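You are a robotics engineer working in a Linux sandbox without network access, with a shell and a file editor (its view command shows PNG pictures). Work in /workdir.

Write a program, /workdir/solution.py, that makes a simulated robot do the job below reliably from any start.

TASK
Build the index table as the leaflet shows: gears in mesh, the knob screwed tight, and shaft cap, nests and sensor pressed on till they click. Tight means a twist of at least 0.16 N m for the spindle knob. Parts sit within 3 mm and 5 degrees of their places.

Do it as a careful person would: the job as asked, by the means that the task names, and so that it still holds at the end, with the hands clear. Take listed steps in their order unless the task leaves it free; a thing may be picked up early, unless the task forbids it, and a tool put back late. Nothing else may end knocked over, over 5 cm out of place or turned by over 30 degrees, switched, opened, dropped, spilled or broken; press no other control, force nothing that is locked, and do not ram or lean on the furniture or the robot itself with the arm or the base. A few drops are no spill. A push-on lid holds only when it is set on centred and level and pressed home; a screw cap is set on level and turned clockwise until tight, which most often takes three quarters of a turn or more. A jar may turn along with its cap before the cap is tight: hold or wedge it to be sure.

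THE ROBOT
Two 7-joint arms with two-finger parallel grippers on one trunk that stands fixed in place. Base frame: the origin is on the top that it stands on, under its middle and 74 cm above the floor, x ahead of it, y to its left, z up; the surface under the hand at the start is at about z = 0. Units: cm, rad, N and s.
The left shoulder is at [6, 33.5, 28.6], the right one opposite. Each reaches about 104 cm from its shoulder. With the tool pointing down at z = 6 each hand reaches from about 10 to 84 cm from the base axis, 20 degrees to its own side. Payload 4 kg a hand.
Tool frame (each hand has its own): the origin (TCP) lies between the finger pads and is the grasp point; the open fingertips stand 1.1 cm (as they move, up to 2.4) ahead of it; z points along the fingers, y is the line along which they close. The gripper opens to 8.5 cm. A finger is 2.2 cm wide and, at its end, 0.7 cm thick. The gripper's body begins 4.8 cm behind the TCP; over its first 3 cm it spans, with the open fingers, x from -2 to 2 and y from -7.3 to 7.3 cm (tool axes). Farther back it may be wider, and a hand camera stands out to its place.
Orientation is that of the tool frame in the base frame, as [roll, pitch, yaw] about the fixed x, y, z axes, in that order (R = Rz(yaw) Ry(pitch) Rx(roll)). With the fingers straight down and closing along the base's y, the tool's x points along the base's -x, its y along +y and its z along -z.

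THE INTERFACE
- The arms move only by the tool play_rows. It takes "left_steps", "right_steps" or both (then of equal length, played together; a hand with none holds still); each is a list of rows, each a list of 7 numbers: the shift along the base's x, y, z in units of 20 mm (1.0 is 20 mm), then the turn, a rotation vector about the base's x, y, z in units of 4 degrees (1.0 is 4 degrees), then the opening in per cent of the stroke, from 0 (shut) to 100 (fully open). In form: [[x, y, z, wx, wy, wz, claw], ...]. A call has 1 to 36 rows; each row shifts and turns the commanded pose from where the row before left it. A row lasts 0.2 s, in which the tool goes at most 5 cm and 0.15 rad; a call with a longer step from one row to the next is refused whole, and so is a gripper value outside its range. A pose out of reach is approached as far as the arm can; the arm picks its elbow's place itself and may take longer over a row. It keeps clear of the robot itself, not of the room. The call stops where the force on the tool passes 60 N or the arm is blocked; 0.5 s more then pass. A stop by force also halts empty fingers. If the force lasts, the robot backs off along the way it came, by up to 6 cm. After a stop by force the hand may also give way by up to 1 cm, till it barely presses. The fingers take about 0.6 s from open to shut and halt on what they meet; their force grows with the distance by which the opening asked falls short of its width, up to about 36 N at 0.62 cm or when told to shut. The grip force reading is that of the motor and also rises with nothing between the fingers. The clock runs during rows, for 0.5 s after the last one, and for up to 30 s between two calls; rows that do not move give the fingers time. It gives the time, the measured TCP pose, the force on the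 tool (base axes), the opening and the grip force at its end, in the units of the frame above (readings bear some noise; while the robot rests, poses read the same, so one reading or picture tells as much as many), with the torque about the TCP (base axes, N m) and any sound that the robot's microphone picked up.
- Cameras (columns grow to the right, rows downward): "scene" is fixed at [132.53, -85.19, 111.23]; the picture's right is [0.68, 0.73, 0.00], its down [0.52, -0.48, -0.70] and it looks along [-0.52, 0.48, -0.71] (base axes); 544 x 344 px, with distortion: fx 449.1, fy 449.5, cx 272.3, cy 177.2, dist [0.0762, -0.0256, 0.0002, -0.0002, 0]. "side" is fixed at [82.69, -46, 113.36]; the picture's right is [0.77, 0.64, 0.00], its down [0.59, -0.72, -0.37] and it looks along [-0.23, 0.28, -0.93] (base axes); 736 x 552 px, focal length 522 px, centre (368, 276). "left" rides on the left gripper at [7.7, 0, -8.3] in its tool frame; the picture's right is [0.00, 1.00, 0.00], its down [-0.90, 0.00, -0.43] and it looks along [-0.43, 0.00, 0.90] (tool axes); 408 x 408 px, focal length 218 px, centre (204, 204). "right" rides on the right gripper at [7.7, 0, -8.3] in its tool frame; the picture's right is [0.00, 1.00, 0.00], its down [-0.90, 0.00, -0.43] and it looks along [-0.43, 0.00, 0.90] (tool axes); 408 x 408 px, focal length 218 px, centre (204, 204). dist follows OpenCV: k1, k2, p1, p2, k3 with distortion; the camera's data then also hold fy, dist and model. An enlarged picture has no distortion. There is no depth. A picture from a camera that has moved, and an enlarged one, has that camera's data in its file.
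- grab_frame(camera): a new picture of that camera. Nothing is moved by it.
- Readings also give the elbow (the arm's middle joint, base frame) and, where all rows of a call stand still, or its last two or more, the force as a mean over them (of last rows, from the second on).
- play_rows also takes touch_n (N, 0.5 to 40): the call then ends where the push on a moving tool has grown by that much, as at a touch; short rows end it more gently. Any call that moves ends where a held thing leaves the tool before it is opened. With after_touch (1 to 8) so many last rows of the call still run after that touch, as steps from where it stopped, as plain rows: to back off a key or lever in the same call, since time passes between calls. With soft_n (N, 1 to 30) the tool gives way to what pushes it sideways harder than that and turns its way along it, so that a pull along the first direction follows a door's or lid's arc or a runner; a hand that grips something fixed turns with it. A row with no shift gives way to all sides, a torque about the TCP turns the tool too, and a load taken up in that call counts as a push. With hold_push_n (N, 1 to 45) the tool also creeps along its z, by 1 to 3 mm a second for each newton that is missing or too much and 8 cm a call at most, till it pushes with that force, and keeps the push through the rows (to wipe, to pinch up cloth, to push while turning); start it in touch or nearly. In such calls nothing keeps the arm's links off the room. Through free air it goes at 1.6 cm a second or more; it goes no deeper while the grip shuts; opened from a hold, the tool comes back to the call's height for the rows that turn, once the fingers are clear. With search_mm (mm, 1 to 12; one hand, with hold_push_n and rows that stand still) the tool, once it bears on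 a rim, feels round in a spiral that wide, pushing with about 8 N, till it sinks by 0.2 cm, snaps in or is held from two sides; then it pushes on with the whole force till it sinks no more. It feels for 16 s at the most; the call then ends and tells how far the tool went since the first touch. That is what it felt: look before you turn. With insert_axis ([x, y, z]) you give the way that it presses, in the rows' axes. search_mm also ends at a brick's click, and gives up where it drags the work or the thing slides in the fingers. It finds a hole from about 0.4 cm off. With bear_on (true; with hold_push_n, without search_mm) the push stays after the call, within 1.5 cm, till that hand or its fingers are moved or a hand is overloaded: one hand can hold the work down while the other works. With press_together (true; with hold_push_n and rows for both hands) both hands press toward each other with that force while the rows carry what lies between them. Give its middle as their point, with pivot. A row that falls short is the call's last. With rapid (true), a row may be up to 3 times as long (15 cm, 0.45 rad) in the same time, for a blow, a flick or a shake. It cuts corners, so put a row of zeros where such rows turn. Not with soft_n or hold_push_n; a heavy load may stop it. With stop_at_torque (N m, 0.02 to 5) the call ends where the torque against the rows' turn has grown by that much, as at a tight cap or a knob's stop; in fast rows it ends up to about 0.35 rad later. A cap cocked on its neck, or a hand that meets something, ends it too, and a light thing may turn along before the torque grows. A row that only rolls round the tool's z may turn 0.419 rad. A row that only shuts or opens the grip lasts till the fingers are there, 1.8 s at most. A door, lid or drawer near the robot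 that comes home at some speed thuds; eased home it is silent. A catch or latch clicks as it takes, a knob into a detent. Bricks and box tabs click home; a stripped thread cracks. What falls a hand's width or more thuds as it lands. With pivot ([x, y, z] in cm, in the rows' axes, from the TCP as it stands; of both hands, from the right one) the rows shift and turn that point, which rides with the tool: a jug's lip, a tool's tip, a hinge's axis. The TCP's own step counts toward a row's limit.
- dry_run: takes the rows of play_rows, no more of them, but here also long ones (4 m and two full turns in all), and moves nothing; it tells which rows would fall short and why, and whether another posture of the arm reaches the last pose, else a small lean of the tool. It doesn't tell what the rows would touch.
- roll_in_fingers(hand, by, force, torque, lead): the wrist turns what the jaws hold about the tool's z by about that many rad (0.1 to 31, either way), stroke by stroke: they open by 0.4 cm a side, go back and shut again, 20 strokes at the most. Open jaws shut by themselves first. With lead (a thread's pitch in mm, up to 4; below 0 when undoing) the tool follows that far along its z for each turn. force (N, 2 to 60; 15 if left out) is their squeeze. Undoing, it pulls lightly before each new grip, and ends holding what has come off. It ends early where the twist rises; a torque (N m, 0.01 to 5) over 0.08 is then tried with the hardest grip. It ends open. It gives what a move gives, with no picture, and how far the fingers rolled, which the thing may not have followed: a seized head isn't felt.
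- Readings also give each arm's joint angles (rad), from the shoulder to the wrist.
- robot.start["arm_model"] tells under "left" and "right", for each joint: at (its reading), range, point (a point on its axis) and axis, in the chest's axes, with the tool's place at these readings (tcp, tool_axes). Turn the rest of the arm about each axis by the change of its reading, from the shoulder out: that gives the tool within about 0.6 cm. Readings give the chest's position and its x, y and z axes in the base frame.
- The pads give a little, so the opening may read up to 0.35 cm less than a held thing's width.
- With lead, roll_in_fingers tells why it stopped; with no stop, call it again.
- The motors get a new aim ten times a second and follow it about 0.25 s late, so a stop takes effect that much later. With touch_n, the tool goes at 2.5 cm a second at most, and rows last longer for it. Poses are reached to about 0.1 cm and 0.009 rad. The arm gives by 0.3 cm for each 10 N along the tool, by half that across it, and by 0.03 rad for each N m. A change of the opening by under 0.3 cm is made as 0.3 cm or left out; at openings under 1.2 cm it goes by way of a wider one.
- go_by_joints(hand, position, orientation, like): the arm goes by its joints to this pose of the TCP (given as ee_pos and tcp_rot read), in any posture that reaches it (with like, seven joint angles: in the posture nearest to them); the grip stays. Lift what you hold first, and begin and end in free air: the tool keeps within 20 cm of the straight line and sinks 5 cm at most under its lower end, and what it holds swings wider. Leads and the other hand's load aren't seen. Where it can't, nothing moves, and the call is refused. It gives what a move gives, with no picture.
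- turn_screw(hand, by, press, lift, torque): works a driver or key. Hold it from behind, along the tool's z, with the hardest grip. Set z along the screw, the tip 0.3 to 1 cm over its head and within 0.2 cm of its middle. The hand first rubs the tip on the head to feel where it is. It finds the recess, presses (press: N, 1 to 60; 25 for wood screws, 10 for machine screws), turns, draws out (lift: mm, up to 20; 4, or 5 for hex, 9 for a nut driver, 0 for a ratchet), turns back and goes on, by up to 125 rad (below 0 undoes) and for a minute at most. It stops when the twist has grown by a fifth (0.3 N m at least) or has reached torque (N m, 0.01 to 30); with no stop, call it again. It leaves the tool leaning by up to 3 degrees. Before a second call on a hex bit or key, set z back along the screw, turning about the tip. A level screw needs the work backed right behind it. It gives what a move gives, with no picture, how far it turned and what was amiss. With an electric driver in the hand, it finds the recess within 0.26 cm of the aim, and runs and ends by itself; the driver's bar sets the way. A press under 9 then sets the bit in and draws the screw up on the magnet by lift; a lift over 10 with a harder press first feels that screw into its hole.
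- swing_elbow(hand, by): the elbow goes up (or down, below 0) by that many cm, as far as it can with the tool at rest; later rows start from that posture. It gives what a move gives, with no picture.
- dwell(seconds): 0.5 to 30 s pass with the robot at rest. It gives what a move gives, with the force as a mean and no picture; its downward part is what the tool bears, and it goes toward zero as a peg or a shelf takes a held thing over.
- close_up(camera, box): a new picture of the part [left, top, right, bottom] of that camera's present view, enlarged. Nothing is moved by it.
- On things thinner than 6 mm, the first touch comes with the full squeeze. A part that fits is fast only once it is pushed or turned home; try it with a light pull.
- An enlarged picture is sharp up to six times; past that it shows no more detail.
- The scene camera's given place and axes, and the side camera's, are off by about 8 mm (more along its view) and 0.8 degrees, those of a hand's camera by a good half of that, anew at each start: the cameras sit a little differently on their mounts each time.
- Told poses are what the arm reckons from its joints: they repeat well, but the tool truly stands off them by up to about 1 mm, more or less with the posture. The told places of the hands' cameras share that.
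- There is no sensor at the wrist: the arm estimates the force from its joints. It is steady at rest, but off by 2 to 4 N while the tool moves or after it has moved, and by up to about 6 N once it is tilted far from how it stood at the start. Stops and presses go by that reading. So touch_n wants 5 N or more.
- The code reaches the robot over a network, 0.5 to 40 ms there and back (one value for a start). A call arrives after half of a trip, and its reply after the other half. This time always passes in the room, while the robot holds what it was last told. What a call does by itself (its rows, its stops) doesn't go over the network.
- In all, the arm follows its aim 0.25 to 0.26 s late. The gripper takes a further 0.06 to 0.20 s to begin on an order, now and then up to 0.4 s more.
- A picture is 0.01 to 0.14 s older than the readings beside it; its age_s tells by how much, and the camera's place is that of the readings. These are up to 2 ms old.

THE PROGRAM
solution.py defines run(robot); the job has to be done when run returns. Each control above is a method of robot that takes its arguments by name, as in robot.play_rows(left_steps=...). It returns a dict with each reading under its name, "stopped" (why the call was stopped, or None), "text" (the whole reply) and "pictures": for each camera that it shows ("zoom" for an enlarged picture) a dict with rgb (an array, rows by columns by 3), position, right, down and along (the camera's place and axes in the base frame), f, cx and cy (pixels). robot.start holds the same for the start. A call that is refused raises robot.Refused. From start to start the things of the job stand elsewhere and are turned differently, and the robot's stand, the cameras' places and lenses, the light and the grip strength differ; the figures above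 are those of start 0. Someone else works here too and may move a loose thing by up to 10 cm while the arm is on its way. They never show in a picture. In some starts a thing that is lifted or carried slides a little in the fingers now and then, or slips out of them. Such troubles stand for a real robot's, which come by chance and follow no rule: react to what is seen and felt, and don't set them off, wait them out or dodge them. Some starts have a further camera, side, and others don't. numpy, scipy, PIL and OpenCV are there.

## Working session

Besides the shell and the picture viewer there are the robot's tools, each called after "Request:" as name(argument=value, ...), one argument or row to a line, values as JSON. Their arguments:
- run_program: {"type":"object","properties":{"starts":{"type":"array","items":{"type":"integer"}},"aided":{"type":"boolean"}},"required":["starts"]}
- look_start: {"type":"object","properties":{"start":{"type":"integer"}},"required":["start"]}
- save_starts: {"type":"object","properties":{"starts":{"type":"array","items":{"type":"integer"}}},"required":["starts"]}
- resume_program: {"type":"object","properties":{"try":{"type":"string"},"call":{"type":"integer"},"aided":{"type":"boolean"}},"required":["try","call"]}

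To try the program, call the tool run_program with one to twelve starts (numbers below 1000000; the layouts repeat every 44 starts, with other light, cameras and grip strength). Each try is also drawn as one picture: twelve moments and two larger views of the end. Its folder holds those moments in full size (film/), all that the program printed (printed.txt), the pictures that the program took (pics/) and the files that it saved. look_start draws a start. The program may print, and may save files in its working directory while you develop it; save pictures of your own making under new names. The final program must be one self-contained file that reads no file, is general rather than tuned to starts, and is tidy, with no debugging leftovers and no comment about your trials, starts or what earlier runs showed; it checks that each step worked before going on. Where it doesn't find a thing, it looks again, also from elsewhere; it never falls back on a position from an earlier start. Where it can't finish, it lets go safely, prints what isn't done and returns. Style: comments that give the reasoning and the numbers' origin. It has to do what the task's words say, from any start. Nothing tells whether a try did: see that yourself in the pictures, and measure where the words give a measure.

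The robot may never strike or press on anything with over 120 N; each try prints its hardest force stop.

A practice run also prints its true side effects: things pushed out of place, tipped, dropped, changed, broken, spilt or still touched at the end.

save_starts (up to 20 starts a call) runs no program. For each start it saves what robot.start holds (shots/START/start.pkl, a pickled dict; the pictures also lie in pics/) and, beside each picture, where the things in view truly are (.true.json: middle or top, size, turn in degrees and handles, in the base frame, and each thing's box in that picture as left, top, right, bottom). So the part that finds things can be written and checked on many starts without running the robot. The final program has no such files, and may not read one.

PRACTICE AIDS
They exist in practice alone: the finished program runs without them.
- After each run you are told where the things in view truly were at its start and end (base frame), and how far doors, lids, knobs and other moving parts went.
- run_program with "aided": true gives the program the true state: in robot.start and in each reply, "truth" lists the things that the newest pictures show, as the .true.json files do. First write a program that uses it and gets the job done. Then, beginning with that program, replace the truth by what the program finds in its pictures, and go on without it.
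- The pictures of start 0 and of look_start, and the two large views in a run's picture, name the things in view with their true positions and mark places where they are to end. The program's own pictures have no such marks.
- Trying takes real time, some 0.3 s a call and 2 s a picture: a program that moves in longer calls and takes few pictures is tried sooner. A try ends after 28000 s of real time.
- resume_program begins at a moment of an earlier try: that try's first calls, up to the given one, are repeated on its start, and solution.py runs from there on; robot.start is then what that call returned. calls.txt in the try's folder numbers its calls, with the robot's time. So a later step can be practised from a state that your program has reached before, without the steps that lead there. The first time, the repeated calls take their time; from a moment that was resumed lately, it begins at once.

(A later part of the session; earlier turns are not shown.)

```bash
cd /workdir; ls; ls src dev | head -100; wc -l src/*; cat dev/build.sh
```

```text
dev
pics
runs
shots
solution.py
src
start0
dev:
a.png
acc.py
b.png
build.sh
c1.py
c2.py
cal.pkl
cal.py
cal2.py
calls.py
core.py
draw
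draw_011_start44
draw_011_start52
draw_011_start65
draw_011_start83
e.py
f0.txt
f1.txt
fake.py
g1.py
g2.py
g3.py
g4.py
geo.py
hold_010_start3.pkl
hold_011_start44.pkl
hold_011_start52.pkl
hold_011_start56.pkl
hold_011_start57.pkl
hold_011_start61.pkl
hold_011_start64.pkl
hold_011_start65.pkl
hold_011_start69.pkl
hold_011_start83.pkl
hold_011_start84.pkl
hold_data.py
kin0.py
lib0.py
map.py
p
pic.py
plates.pkl
replay.py
sheet.png
sheet.py
show.sh
sum.py
t1.py
t2.py
t3.py
t4.py
tile.py
tr.py
tr2.py
truth.py
vw.py
why.py
why2.py
why3.py
wrap.py
x005.pkl
x006.pkl
x1.py
x2.py
x3.py
x4.py
x4m.py

src:
10_head.py
20_vision.py
30_body.py
40_arm.py
50_look.py
60_job.py
  262 src/10_head.py
  279 src/20_vision.py
  115 src/30_body.py
  302 src/40_arm.py
  155 src/50_look.py
  355 src/60_job.py
 1468 total
#!/bin/bash
# usage: build.sh [extra files appended]
cd /workdir; cat src/[0-9]*.py "$@" > solution.py; cat src/[0-9]*.py > dev/core.py
```

```bash
cd /workdir; cat src/10_head.py src/20_vision.py
```

```text
"""Builds the index table in the leaflet's order: bearing, large gear, small gear, shaft cap,
index disc, collar, spindle knob, four nests, position sensor.

The bolted base plate and the leaflet are found in the first pictures. Each hand camera is then
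calibrated on the plate, because its told place is some 5 mm off and the parts fit with 0.4 mm
of play. Parts are found and measured by fitting their known edges to enlarged pictures. A part
is set on with the fingers straight down; one that no arm can take so is first moved, with the
fingers leaning, to a free spot. Lengths are in cm, angles in rad, forces in N.
"""
import re
from dataclasses import dataclass, field
from functools import lru_cache, partial
from itertools import product

import cv2
import numpy as np
from scipy.optimize import least_squares
from scipy.sparse.csgraph import dijkstra
from scipy.spatial.transform import Rotation

UP = np.array([0.0, 0.0, 1.0])


class Trouble(Exception):
    """A step did not work out."""


# ---------------------------------------------------------------- geometry

def spin(axis, angle):
    """Rotation matrices about a unit axis, for one angle or an array of them."""
    x, y, z = axis
    cross = np.array([[0.0, -z, y], [z, 0.0, -x], [-y, x, 0.0]])
    angle = np.asarray(angle, float)[..., None, None]
    return np.eye(3) + np.sin(angle) * cross + (1 - np.cos(angle)) * (cross @ cross)


def wrap(angle, period=2 * np.pi):
    return (angle + period / 2) % period - period / 2


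def norm(vectors):
    return np.linalg.norm(vectors, axis=-1)


def grid(*axes):
    return np.stack(np.meshgrid(*axes, indexing="ij"), -1).reshape(-1, len(axes))


def span(half, step):
    return np.arange(-round(half / step), round(half / step) + 1) * step


@dataclass
class Pose:
    at: np.ndarray
    axes: np.ndarray = field(default_factory=lambda: np.eye(3))

    @staticmethod
    def flat(x, y, z=0.0, yaw=0.0):
        return Pose(np.array([x, y, z], float), spin(UP, yaw))

    def __call__(self, points):
        return np.asarray(points, float) @ self.axes.T + self.at

    def __mul__(self, other):
        return Pose(self(other.at), self.axes @ other.axes)

    def inverse(self):
        return Pose(-self.at @ self.axes, self.axes.T)

    def moved(self, shift, turn=(0, 0, 0)):
        """Shifted, and turned about its own origin, both in the outer frame's axes."""
        return Pose(self.at + shift, Rotation.from_rotvec(turn).as_matrix() @ self.axes)

    @property
    def yaw(self):
        return np.arctan2(self.axes[1, 0], self.axes[0, 0])

    @property
    def tilt(self):
        return np.arccos(np.clip(self.axes[2, 2], -1, 1))


def fingers_down(heading, lean=0.0):
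    """Tool axes with the hand camera looking toward the heading. A lean above 0 swings the
    fingertips that way and the camera down; the fingers always close along a level line."""
    return spin(UP, heading) @ spin((0, 1, 0), -np.asarray(lean)) @ np.diag([-1.0, 1.0, -1.0])


def box(low, high):
    """A convex solid as rows of (outward normal, offset)."""
    return np.c_[np.vstack([np.eye(3), -np.eye(3)]), np.r_[high, -np.array(low, float)]]


def placed_solid(solid, pose):
    normals = solid[:, :3] @ pose.axes.T
    return np.c_[normals, solid[:, 3] + normals @ pose.at]


# ---------------------------------------------------------------- what the things look like
# A wire is a set of samples on a thing's sharp edges: for each its point, its tangent and the
# direction from which it can be seen. All sizes were measured in calibrated close-ups.

def ring(radius, z, centre=(0, 0), outward=0.0, upward=1.0):
    angle = np.linspace(0, 2 * np.pi, int(np.clip(24 * radius, 16, 72)), endpoint=False)
    out = np.c_[np.cos(angle), np.sin(angle), 0 * angle]
    return np.stack([radius * out + [*centre, z], np.cross(UP, out), outward * out + upward * UP], 1)


def line(start, end, count, facing=UP):
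    start, along = np.array(start, float), np.subtract(end, start)
    points = start + along * ((np.arange(count) + 1) / (count + 1))[:, None]
    return np.stack(np.broadcast_arrays(points, along / norm(along), np.array(facing, float)), 1)


def outline(corners, z, count):
    return np.vstack([line((*a, z), (*b, z), count) for a, b in zip(corners, np.roll(corners, -1, 0))])


def square(half, z):
    return outline(half * np.array([(1, 1), (-1, 1), (-1, -1), (1, -1)]), z, 8)


def flanks(radius, low, high, eye):
    """The outline of an upright cylinder as seen from the eye."""
    middle, half = np.arctan2(eye[1], eye[0]), np.arccos(min(radius / norm(eye[:2]), 1))
    feet = [spin(UP, middle + side * half)[:, 0] * radius for side in (1, -1)]
    return np.vstack([line(foot + low * UP, foot + high * UP, 10, eye * (1, 1, 0)) for foot in feet])


def placed_wire(wire, pose):
    moved = wire @ pose.axes.T
    moved[:, 0] += pose.at
    return moved


def teeth(count, flank, z, first, samples):
    """Both flanks of each tooth; flank lists (radius, half width) from the root to the tip."""
    tooth = np.vstack([line((r0, side * w0, z), (r1, side * w1, z), samples)
                       for side in (1, -1) for (r0, w0), (r1, w1) in zip(flank, flank[1:])])
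    return np.vstack([tooth @ spin(UP, first + 2 * np.pi * k / count).T for k in range(count)])


LARGE_TEETH, SMALL_TEETH = 44, 14
PEGS = np.array([(5.3, 0.0), (0.0, 5.3), (-5.3, 0.0), (0.0, -5.3)])
SHAFT = (7.3, 0.0)      # in the plate's frame: origin under the spindle, x toward the short shaft
STUD = (-7.5, -6.0)
PLATE_TOP, SPINDLE_TOP, SHAFT_TOP, STUD_TOP = 3.0, 11.6, 6.05, 4.52
PLATE_CORNERS = np.array([(-9.25, -7.73), (12.23, -7.73), (12.23, 7.73), (-9.25, 7.73)])
BENCH_LOW, BENCH_HIGH = np.array([-61.5, -33.5]), np.array([68.5, 46.5])
PLATE_MARKS = np.vstack([
    *(ring(0.34, 3.04, screw) for screw in [(-8.3, 6.8), (11.3, 6.8), (11.3, -6.8)]),
    ring(1.18, 3.76, SHAFT, -1, 0), ring(1.18, PLATE_TOP, SHAFT, 1, 0),
    ring(0.3, SHAFT_TOP, SHAFT), ring(0.5, STUD_TOP, STUD), ring(0.3, SPINDLE_TOP)])
PLATE_WIRE = np.vstack([outline(PLATE_CORNERS, PLATE_TOP, 20), PLATE_MARKS])
SPINDLE_WIRE = np.vstack([ring(0.3, SPINDLE_TOP), ring(0.595, 10.39, outward=1, upward=0.2)])
PLATE_SOLIDS = [box((-9.5, -8, -1), (12.5, 8, PLATE_TOP)), box((-11.7, -3.3, -1), (14.7, 3.3, 0.6)),
                box((5.4, 7, -1), (9.2, 14, 3.6))]      # body, feet, motor
PLATE_POSTS = [(0, 0, 0.6, SPINDLE_TOP), (*SHAFT, 0.4, SHAFT_TOP), (*SHAFT, 1.2, 3.8),
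               (*STUD, 0.6, STUD_TOP), (*STUD, 1.2, 3.5)]       # x, y, radius, top
WALLS = [np.array([[1, 0, 0, BENCH_LOW[0] - 2]]), np.array([[0, -1, 0, -BENCH_HIGH[1] - 2]])]

# The leaflet is a board 42 wide that leans back by 19.3 over a height of 26.5.
LEAFLET_CORNERS = np.array([(-21, -9.65, 0), (21, -9.65, 0), (21, 9.0, 26.5), (-21, 9.0, 26.5)])
LEAFLET_FRONT = np.array([0, -26.5, 18.65]) / np.hypot(26.5, 18.65)
LEAFLET_SOLID = np.vstack([box((-21, -9.65, -1), (21, 9.65, 26.5)),
                           [*LEAFLET_FRONT, LEAFLET_FRONT @ LEAFLET_CORNERS[0]]])
LEAFLET_WIRE = np.vstack([line(a, b, 30, LEAFLET_FRONT)
                          for a, b in zip(LEAFLET_CORNERS, np.roll(LEAFLET_CORNERS, -1, 0))])

# Colours as the (lowest, highest) log ratios red : green and blue : green, counted from the
# bench top's own; that takes out each camera's brightness and colour cast.
COLOURS = {"grey": ((0.14, -0.06), (0.40, 0.32)), "yellow": ((0.15, -2.5), (0.65, -0.13)),
           "red": ((0.55, -0.6), (3.0, 0.4)), "blue": ((-2.5, 0.36), (0.08, 1.3)),
           "teal": ((-2.5, 0.03), (-0.08, 0.30)), "bench": ((-0.1, -0.1), (0.1, 0.08)),
           "room": ((-0.9, -2.5), (0.12, -0.25))}


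SURE = 0.6      # the share of a wire on edges from which a fit is believed


@dataclass(frozen=True, eq=False)
class Kind:
    name: str
    colour: str
    wire: np.ndarray
    body: tuple             # stacked cylinders as (radius, top), from the foot up
    width: float            # where the fingers take it
    floor: float            # the fingertips stay above this height
    period: float = 0.0     # turn after which it looks the same; 0 for a round part
    count: int = 1
    sure: float = SURE

    @property
    def radius(self):
        return self.body[0][0]

    @property
    def height(self):
        return self.body[-1][1]


BEARING = Kind("bearing", "grey", np.vstack([ring(r, 1.0) for r in (1.8, 1.44, 0.945, 0.72)]),
               ((1.8, 1.0),), 3.6, 0.0)
LARGE_GEAR = Kind("large gear", "grey", np.vstack([
    teeth(LARGE_TEETH, [(5.2, 0.25), (5.5, 0.17), (5.75, 0.08)], 0.9, np.pi / LARGE_TEETH, 1),
    ring(1.7, 3.1, outward=0.6), square(1.0, 5.1), ring(0.65, 5.1)]),
    ((5.75, 0.9), (1.7, 3.1), (1.42, 5.1)), 3.4, 1.1, np.pi / 2)
SMALL_GEAR = Kind("small gear", "yellow", np.vstack([
    teeth(SMALL_TEETH, [(1.45, 0.176), (1.75, 0.17), (2.01, 0.065)], 1.4, 0.0, 2), ring(0.44, 1.4)]),
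    ((2.0, 1.4),), 4.0, 0.0, 2 * np.pi / SMALL_TEETH)
CAP = Kind("shaft cap", "blue", np.vstack([
    ring(0.75, 1.4), ring(0.9, 1.25, outward=1), ring(0.9, 0.0, outward=1, upward=-0.1)]),
    ((0.9, 1.4),), 1.8, 0.0)
DISC = Kind("index disc", "red", np.vstack([
    ring(7.5, 0.78), ring(2.06, 2.3), square(1.046, 2.3), *(ring(0.3, 1.53, peg) for peg in PEGS)]),
    ((7.5, 0.8), (2.06, 2.3)), 4.1, 0.8, np.pi / 2)
COLLAR = Kind("collar", "yellow", np.vstack([ring(1.6, 1.05), ring(0.72, 1.05), ring(0.64, 0.97, outward=-1)]),
              ((1.6, 1.05),), 3.2, 0.0)
KNOB = Kind("spindle knob", "grey", np.vstack([ring(1.4, 1.9), ring(1.59, 1.7, outward=1)]),
            ((1.6, 1.9),), 3.2, 0.0, sure=0.4)      # half of its edges are black on black
NEST = Kind("nest", "grey", np.vstack([ring(2.0, 1.8), ring(1.68, 1.8), ring(0.43, 0.72, outward=-1)]),
            ((2.0, 1.8),), 4.0, 0.0, count=4)
SENSOR = Kind("position sensor", "teal", np.vstack([
    ring(0.75, 4.6), ring(0.9, 4.45, outward=1), ring(0.9, 3.35, outward=1, upward=-0.1),
    ring(1.0, 1.0, outward=1, upward=0)]), ((1.0, 4.6),), 1.8, 2.0)
KINDS = [BEARING, LARGE_GEAR, SMALL_GEAR, CAP, DISC, COLLAR, KNOB, NEST, SENSOR]


@dataclass(eq=False)
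class Part:
    kind: Kind
    pose: Pose

    @property
    def middle(self):
        return self.pose(self.kind.height / 2 * UP)

    def posts(self):
        """Upright cylinders (x, y, radius, top) that enclose it."""
        if self.pose.tilt < 0.2:
            return [(*self.pose.at[:2], radius, self.pose.at[2] + top) for radius, top in self.kind.body]
        reach = np.hypot(self.kind.radius, self.kind.height / 2)
        return [(*self.middle[:2], reach, 2 * self.middle[2])]

    def balls(self):
        """Balls (x, y, z, radius) that enclose it; a wide part gets rings of small ones."""
        radius, height = self.kind.radius, self.kind.height
        if radius < 3:
            return np.array([[*self.middle, np.hypot(radius, height / 2)]])
        rims = np.vstack([ring(radius - 1, 0.5)[::4, 0], ring(radius - 3.2, 0.5)[::8, 0]])
        return np.vstack([np.c_[self.pose(rims), np.full(len(rims), 1.4)], [*self.middle, 3.0]])


@dataclass(eq=False)
class Seat:
    """Where a part belongs, in the plate's frame, and the top of the post that it goes on."""
    kind: Kind
    pose: Pose
    post_top: float

# ---------------------------------------------------------------- pictures

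class View:
    """A picture with its camera. mount corrects the camera's told place: a shift and a rotation
    vector in the camera's own axes. balls and solids are what may stand in the line of sight."""

    def __init__(self, picture, mount=np.zeros(6), balls=np.zeros((0, 4)), solids=(), bench_tint=None):
        self.rgb, self.balls, self.solids = np.asarray(picture["rgb"]), balls, list(solids)
        u, _, vt = np.linalg.svd(np.array([picture["right"], picture["down"], picture["along"]]).T)
        self.told = Pose(np.array(picture["position"], float), u @ vt)
        self.focal = np.array([picture["f"], picture.get("fy", picture["f"])])
        self.centre = np.array([picture["cx"], picture["cy"]]) - 0.5     # pixel centres are whole numbers
        self.radial = picture.get("dist", (0.0, 0.0))[:2]
        self.size = np.array(self.rgb.shape[1::-1])
        self.smooth = cv2.GaussianBlur(self.rgb.astype(np.float32), (0, 0), 0.9)
        self.mount(mount)
        # The offset of 6 grey levels keeps the grain of dark pixels from passing for colour.
        logs = np.log(cv2.GaussianBlur(self.smooth, (0, 0), 0.6) + 6)
        tint = logs[..., ::2] - logs[..., 1:2]
        if bench_tint is None:
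            # The bench top is the picture's main pale green: (-0.25, -0.16), give or take 0.15 of cast.
            lit = tint[logs[..., 1] > np.log(40)][::5]
            trials = grid(span(0.3, 0.02), span(0.3, 0.02)) + (-0.25, -0.16)
            counts = np.array([(norm(lit[::9] - trial) < 0.04).sum() for trial in trials])
            bench_tint = trials[np.argmax((counts + 1) * np.exp(-(norm(trials - trials.mean(0)) / 0.2) ** 2))]
        self.bench_tint, self.tint = bench_tint, tint - bench_tint

    def balance(self, bench_pixels):
        offset = np.median(self.tint[bench_pixels], 0)
        self.bench_tint, self.tint = self.bench_tint + offset, self.tint - offset

    def mount(self, mount):
        self.pose = self.told * Pose(mount[:3], Rotation.from_rotvec(mount[3:]).as_matrix())

    def _bulge(self, plane):
        r2 = np.minimum((plane ** 2).sum(-1, keepdims=True), 1.5)
        return 1 + self.radial[0] * r2 + self.radial[1] * r2 ** 2

    def pixel(self, points):
        local = (points - self.pose.at) @ self.pose.axes
        plane = local[..., :2] / np.maximum(local[..., 2:], 1e-3)
        return (plane * self._bulge(plane) if any(self.radial) else plane) * self.focal + self.centre

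    def ray(self, pixels):
        plane = bent = (pixels - self.centre) / self.focal
        for _ in range(4 * any(self.radial)):
            plane = bent / self._bulge(plane)
        rays = np.concatenate([plane, np.ones_like(plane[..., :1])], -1) @ self.pose.axes.T
        return rays / norm(rays)[..., None]

    def ground(self, pixels, z):
        rays = self.ray(pixels)
        return self.pose.at + rays * (z - self.pose.at[2]) / np.minimum(rays[..., 2:], -1e-3)

    def scale(self, point):
        """Pixels to the cm at a point."""
        return self.focal[0] / max((point - self.pose.at) @ self.pose.axes[:, 2], 1.0)

    def inside(self, pixels, border=0):
        return ((pixels >= border) & (pixels <= self.size - 1 - border)).all(-1)

    def sees(self, points):
        return self.inside(self.pixel(points), 3) & in_sight(self.pose.at, points, self.balls, self.solids)

    def coloured(self, colour):
        low, high = COLOURS[colour]
        return ((self.tint > low) & (self.tint < high)).all(-1)

    def sample(self, image, points):
        """The image's values at the points' pixels, 0 outside the picture."""
        pixels = np.clip(self.pixel(points), -1, self.size).round().astype(int) + 1
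        return np.pad(image, 1)[pixels[..., 1], pixels[..., 0]]

    def open_pixels(self, z, balls=None, solids=None):
        """The pixels whose sight reaches down to the height z; worked out on a coarser raster."""
        columns, rows = (np.linspace(1, n - 2, n // 3) for n in self.size)
        points = self.ground(grid(rows, columns)[:, ::-1], z)
        free = in_sight(self.pose.at, points, self.balls if balls is None else balls, solids or self.solids)
        free = free.reshape(len(rows), -1)
        return cv2.resize(free.astype(np.uint8), tuple(map(int, self.size))) > 0

    def shown(self, wire):
        """Which samples of a placed wire face this camera, unhidden."""
        return ((wire[:, 2] * (self.pose.at - wire[:, 0])).sum(1) > 0) & self.sees(wire[:, 0])

    def across(self, wire):
        """The samples' pixels, and the picture's unit vectors along and across their edges."""
        pixels = self.pixel(wire[:, 0])
        along = self.pixel(wire[:, 0] + 0.01 * wire[:, 1]) - pixels
        along /= norm(along)[:, None] + 1e-9
        return pixels, along, along[:, ::-1] * (1, -1)

    def edges(self, wire, reach):
        """For each sample the nearby edge across it, within reach pixels: its pixel, its normal
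        and whether there is one. Colour edges count as much as those of brightness."""
        pixels, along, normal = self.across(wire)
        steps = span(reach + 1, 0.5)
        profile = 0
        for side in (-1.5, 0, 1.5):
            spots = (pixels + side * along)[:, None] + steps[:, None] * normal[:, None]
            spots = np.clip(spots, -9, 9999).astype(np.float32)
            profile = profile + cv2.remap(self.smooth, spots[..., 0], spots[..., 1], cv2.INTER_CUBIC) / 3
        slope = norm(profile[:, 2:] - profile[:, :-2])
        middle, steps = slope[:, 1:-1], steps[2:-2]
        peaks = (middle >= slope[:, 2:]) & (middle > slope[:, :-2]) & (middle > 2.5)    # above the grain
        worth = peaks * np.sqrt(middle) * np.exp(-0.7 * (steps / reach) ** 2)
        best, each = worth.argmax(1), np.arange(len(wire))
        before, peak, after = (slope[each, best + k] for k in range(3))
        offset = steps[best] + 0.25 * (before - after) / np.minimum(before - 2 * peak + after, -1e-6)
        found = (worth.max(1) > 0) & self.inside(pixels, reach + 2)
        return pixels + np.where(found, offset, 0)[:, None] * normal, normal, found

    def support(self, wire):
        """The share of a placed wire's visible samples that lie on an edge, and their number.
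        Grain alone gives about 0.2, a true fit over 0.7."""
        wire = wire[self.shown(wire)]
        if len(wire) < 8:
            return 0.0, 0
        pixels, _, found = self.edges(wire, 4)
        return float(np.mean(found & (norm(pixels - self.pixel(wire[:, 0])) < 1.0))), len(wire)

    def search(self, wire, pose, half, step, turns=(0.0,), axes=np.eye(3)[:2]):
        """The best pose on a raster round a guess, shifted along two axes and turned about its
        own z: the one whose samples meet the most contrast across their edges and not along them."""
        sigma = max(0.6 * step * self.scale(pose.at), 0.6)
        blurred = cv2.GaussianBlur(self.smooth, (0, 0), sigma)
        gx, gy = (cv2.Sobel(blurred, -1, *order) * np.hypot(sigma, 1) / 8 for order in ((1, 0), (0, 1)))
        # Doubled angles make an edge's two polarities alike; 3 grey levels is a faint edge.
        power = (gx ** 2 + gy ** 2).sum(-1)
        weight = 1 / (power + 3 * np.sqrt(power) + 1)
        cos2, sin2 = (gx ** 2 - gy ** 2).sum(-1) * weight, (2 * gx * gy).sum(-1) * weight
        field_ = np.pad(cos2 + 1j * sin2, 1)
        shifts = grid(span(half, step), span(half, step)) @ axes
        best = (-np.inf, pose)
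        for turn in turns:
            turned = pose * Pose.flat(0, 0, 0, turn)
            placed = placed_wire(wire, turned)
            placed = placed[self.shown(placed)]
            if len(placed) < 8:
                continue
            normal = self.across(placed)[2] @ (1, -1j)
            pixels = np.clip(self.pixel(placed[:, 0] + shifts[:, None]), -1, self.size).round().astype(int) + 1
            score = (field_[pixels[..., 1], pixels[..., 0]] * normal ** 2).real.mean(1)
            if score.max() > best[0]:
                best = (score.max(), turned.moved(shifts[score.argmax()]))
        return best[1]


def in_sight(eye, points, balls, solids):
    """Whether the lines from the eye to the points miss all balls (x, y, z, radius) and solids."""
    rays = points - eye
    length = norm(rays)
    rays = (rays / length[:, None]).astype(np.float32)
    centres = (balls[:, :3] - eye).astype(np.float32)
    outside = (centres ** 2).sum(1) - balls[:, 3] ** 2
    ahead = rays @ centres[outside > 0].T
    free = ~((ahead > np.sqrt(outside[outside > 0])) & (ahead < length[:, None] + balls[outside > 0, 3])).any(1)
    for solid in solids:
        rate = rays @ solid[:, :3].T
        meets = (solid[:, 3] - solid[:, :3] @ eye) / np.where(np.abs(rate) < 1e-9, 1e-9, rate)
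        enters, leaves = np.where(rate < 0, meets, 0).max(1), np.where(rate >= 0, meets, np.inf).min(1)
        free &= ~((enters < leaves) & (enters < length - 0.3))
    return free


def fit_edges(views, wire_of, spread, reaches=(5, 3, 2)):
    """The parameters that lay wire_of(parameters, view) on the views' edges. They start at 0 and
    are expected within spread; a robust loss drops samples that caught a shadow or a glint."""
    spread = np.array(spread, float)
    values = np.zeros(len(spread))
    for reach in reaches:
        matches = []
        for view in views:
            wire = wire_of(values, view)
            pixels, normal, found = view.edges(wire, reach)
            use = found & view.shown(wire)
            matches.append((view, use, pixels[use], normal[use]))

        def misfit(trial):
            errors = []
            for view, use, pixels, normal in matches:
                points = wire_of(trial, view)[use, 0]
                errors.append(((view.pixel(points) - pixels) * normal).sum(1) * 4 / reach)
            errors = np.concatenate(errors)
            return np.r_[np.sign(errors) * np.sqrt(np.log1p(errors ** 2)), trial / spread]

        values = least_squares(misfit, values, x_scale=spread, max_nfev=12).x
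    return values


def refine(views, wire, pose, spread, reaches=(5, 3, 2)):
    """A pose fitted to the edges; spread is how far it may be off: a shift, then a turn."""
    values = fit_edges(views, lambda v, _: placed_wire(wire, pose.moved(v[:3], v[3:])), spread, reaches)
    return pose.moved(values[:3], values[3:])


FIXED = 1e-4      # the spread of a parameter that is known


def match_part(view, kind, guess, half):
    """A part's pose on the level of the guess and within half of it, and how well it fits."""
    pose, turns = guess, (0.0,)
    if kind is SMALL_GEAR:
        turns = np.arange(6) * kind.period / 6
    if kind is LARGE_GEAR:      # its teeth first, then the tooth that the square points at
        pitch = 2 * np.pi / LARGE_TEETH
        pose = view.search(np.vstack([ring(5.4, 0.9), kind.wire[-56:]]), pose, half, 0.25)
        pose = view.search(kind.wire, pose, min(half, 0.7), 0.1, np.arange(6) * pitch / 6)
        pose = view.search(square(1.0, 5.1), pose, 0.2, 0.1, np.arange(LARGE_TEETH // 4) * pitch)
        half, turns = 0.2, span(pitch / 6, pitch / 6)
    if kind is DISC:            # its rim first, then the turn of the pegs and the square
        pose = view.search(ring(7.5, 0.78), pose, half, 0.2)
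        half, turns = 0.3, np.arange(60) * kind.period / 60
    pose = view.search(kind.wire, pose, half, 0.1, turns)
    pose = refine([view], kind.wire, pose, (0.3, 0.3, FIXED, FIXED, FIXED, 0.1 if kind.period else FIXED))
    return pose, view.support(placed_wire(kind.wire, pose))[0]


def match_plate(view, guess):
    """The plate's pose in a hand camera's picture. The camera may be 1 nearer or farther than
    told, and a wire of the wrong size catches on the chamfers, so several distances are tried."""
    rough, fits = view.search(PLATE_WIRE, guess, 3.5, 0.35, span(0.09, 0.015)), []
    for farther in span(1.0, 0.5):
        pose = view.search(PLATE_WIRE, rough.moved(farther * view.pose.axes[:, 2]), 0.8, 0.1, span(0.03, 0.006))
        fits.append(refine([view], PLATE_WIRE, pose, (0.5, 0.5, 0.5, 0.02, 0.02, 0.03)))
    return max(fits, key=lambda pose: view.support(placed_wire(PLATE_WIRE, pose))[0])


def shows_colour(view, kind, pose):
    """Whether the part's upper face, just inside its wire, has the colour of its kind."""
    radius, top = kind.body[0]
    return view.sample(view.coloured(kind.colour), pose(ring(0.65 * radius, top)[:, 0])).mean() > 0.4


def find_plate(views):
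    """The plate's pose, to about 2 cm, from wide pictures: a grey rectangle with bench top round
    it, bolted at a known place on a bench of known outline, which also tells front from back."""
    cells = span(160, 1.0)
    bench_evidence = plate_evidence = 0
    for view in views:
        floor = np.c_[grid(cells, cells), np.zeros(len(cells) ** 2)]
        bench, clear = view.coloured("bench").astype(np.float32), view.open_pixels(0)
        bench_evidence = bench_evidence + view.sample(clear * (bench - view.coloured("room")), floor)
        plate_evidence = plate_evidence + view.sample(clear * (view.coloured("grey") - bench), floor + PLATE_TOP * UP)
    maps = [np.clip(e, -1.5, 1.5).reshape(len(cells), -1).astype(np.float32)
            for e in (bench_evidence, plate_evidence)]
    offsets = grid(span(90, 1.0), span(90, 1.0))
    best = (-np.inf, None)
    for yaw in np.radians(np.arange(0, 360, 2.0)):
        local, score = offsets @ spin(UP, yaw)[:2, :2], 0
        for evidence, low, high, band in ((maps[0], BENCH_LOW, BENCH_HIGH, 6), (maps[1], *PLATE_CORNERS[::2], 4)):
            depth = np.minimum(local - low, high - local).min(1)
            pattern = (np.sign(depth) * (np.abs(depth) < band)).reshape(181, 181).astype(np.float32)
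            score = score + cv2.matchTemplate(evidence, pattern / np.abs(pattern).sum(), cv2.TM_CCORR)
        if score.max() > best[0]:
            x, y = np.unravel_index(score.argmax(), score.shape)
            best = (score.max(), Pose.flat(cells[x + 90], cells[y + 90], 0, yaw))
    return best[1], best[0]


def find_leaflet(views, plate):
    """The leaflet's pose, on the half of the bench behind the plate: a board without any green,
    with the green of the bench or the wall all round its edge."""
    centre = LEAFLET_CORNERS.mean(0)
    edge = LEAFLET_WIRE[::3, 0]
    outward = np.cross(LEAFLET_WIRE[::3, 1], LEAFLET_FRONT)
    points = np.vstack([edge - 1.2 * outward, (edge + centre) / 2, edge + 1.2 * outward])
    signs = np.repeat([1, 0.5, -1], len(edge))
    paper = [view.open_pixels(0) * np.where(view.coloured("bench") | view.coloured("room"), -1, 1) for view in views]
    shifts = np.c_[grid(span(45, 1.0), np.arange(15, 42, 1.0)), np.zeros(91 * 27)]
    best = (-np.inf, None)
    for yaw in span(0.6, 0.04):
        spots = plate(points @ spin(UP, yaw).T + shifts[:, None])
        score = sum(view.sample(image, spots) @ signs for view, image in zip(views, paper)) / np.abs(signs).sum()
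        if score.max() > best[0]:
            best = (score.max(), plate * Pose.flat(*shifts[score.argmax()], yaw))
    return best[1], best[0]
```

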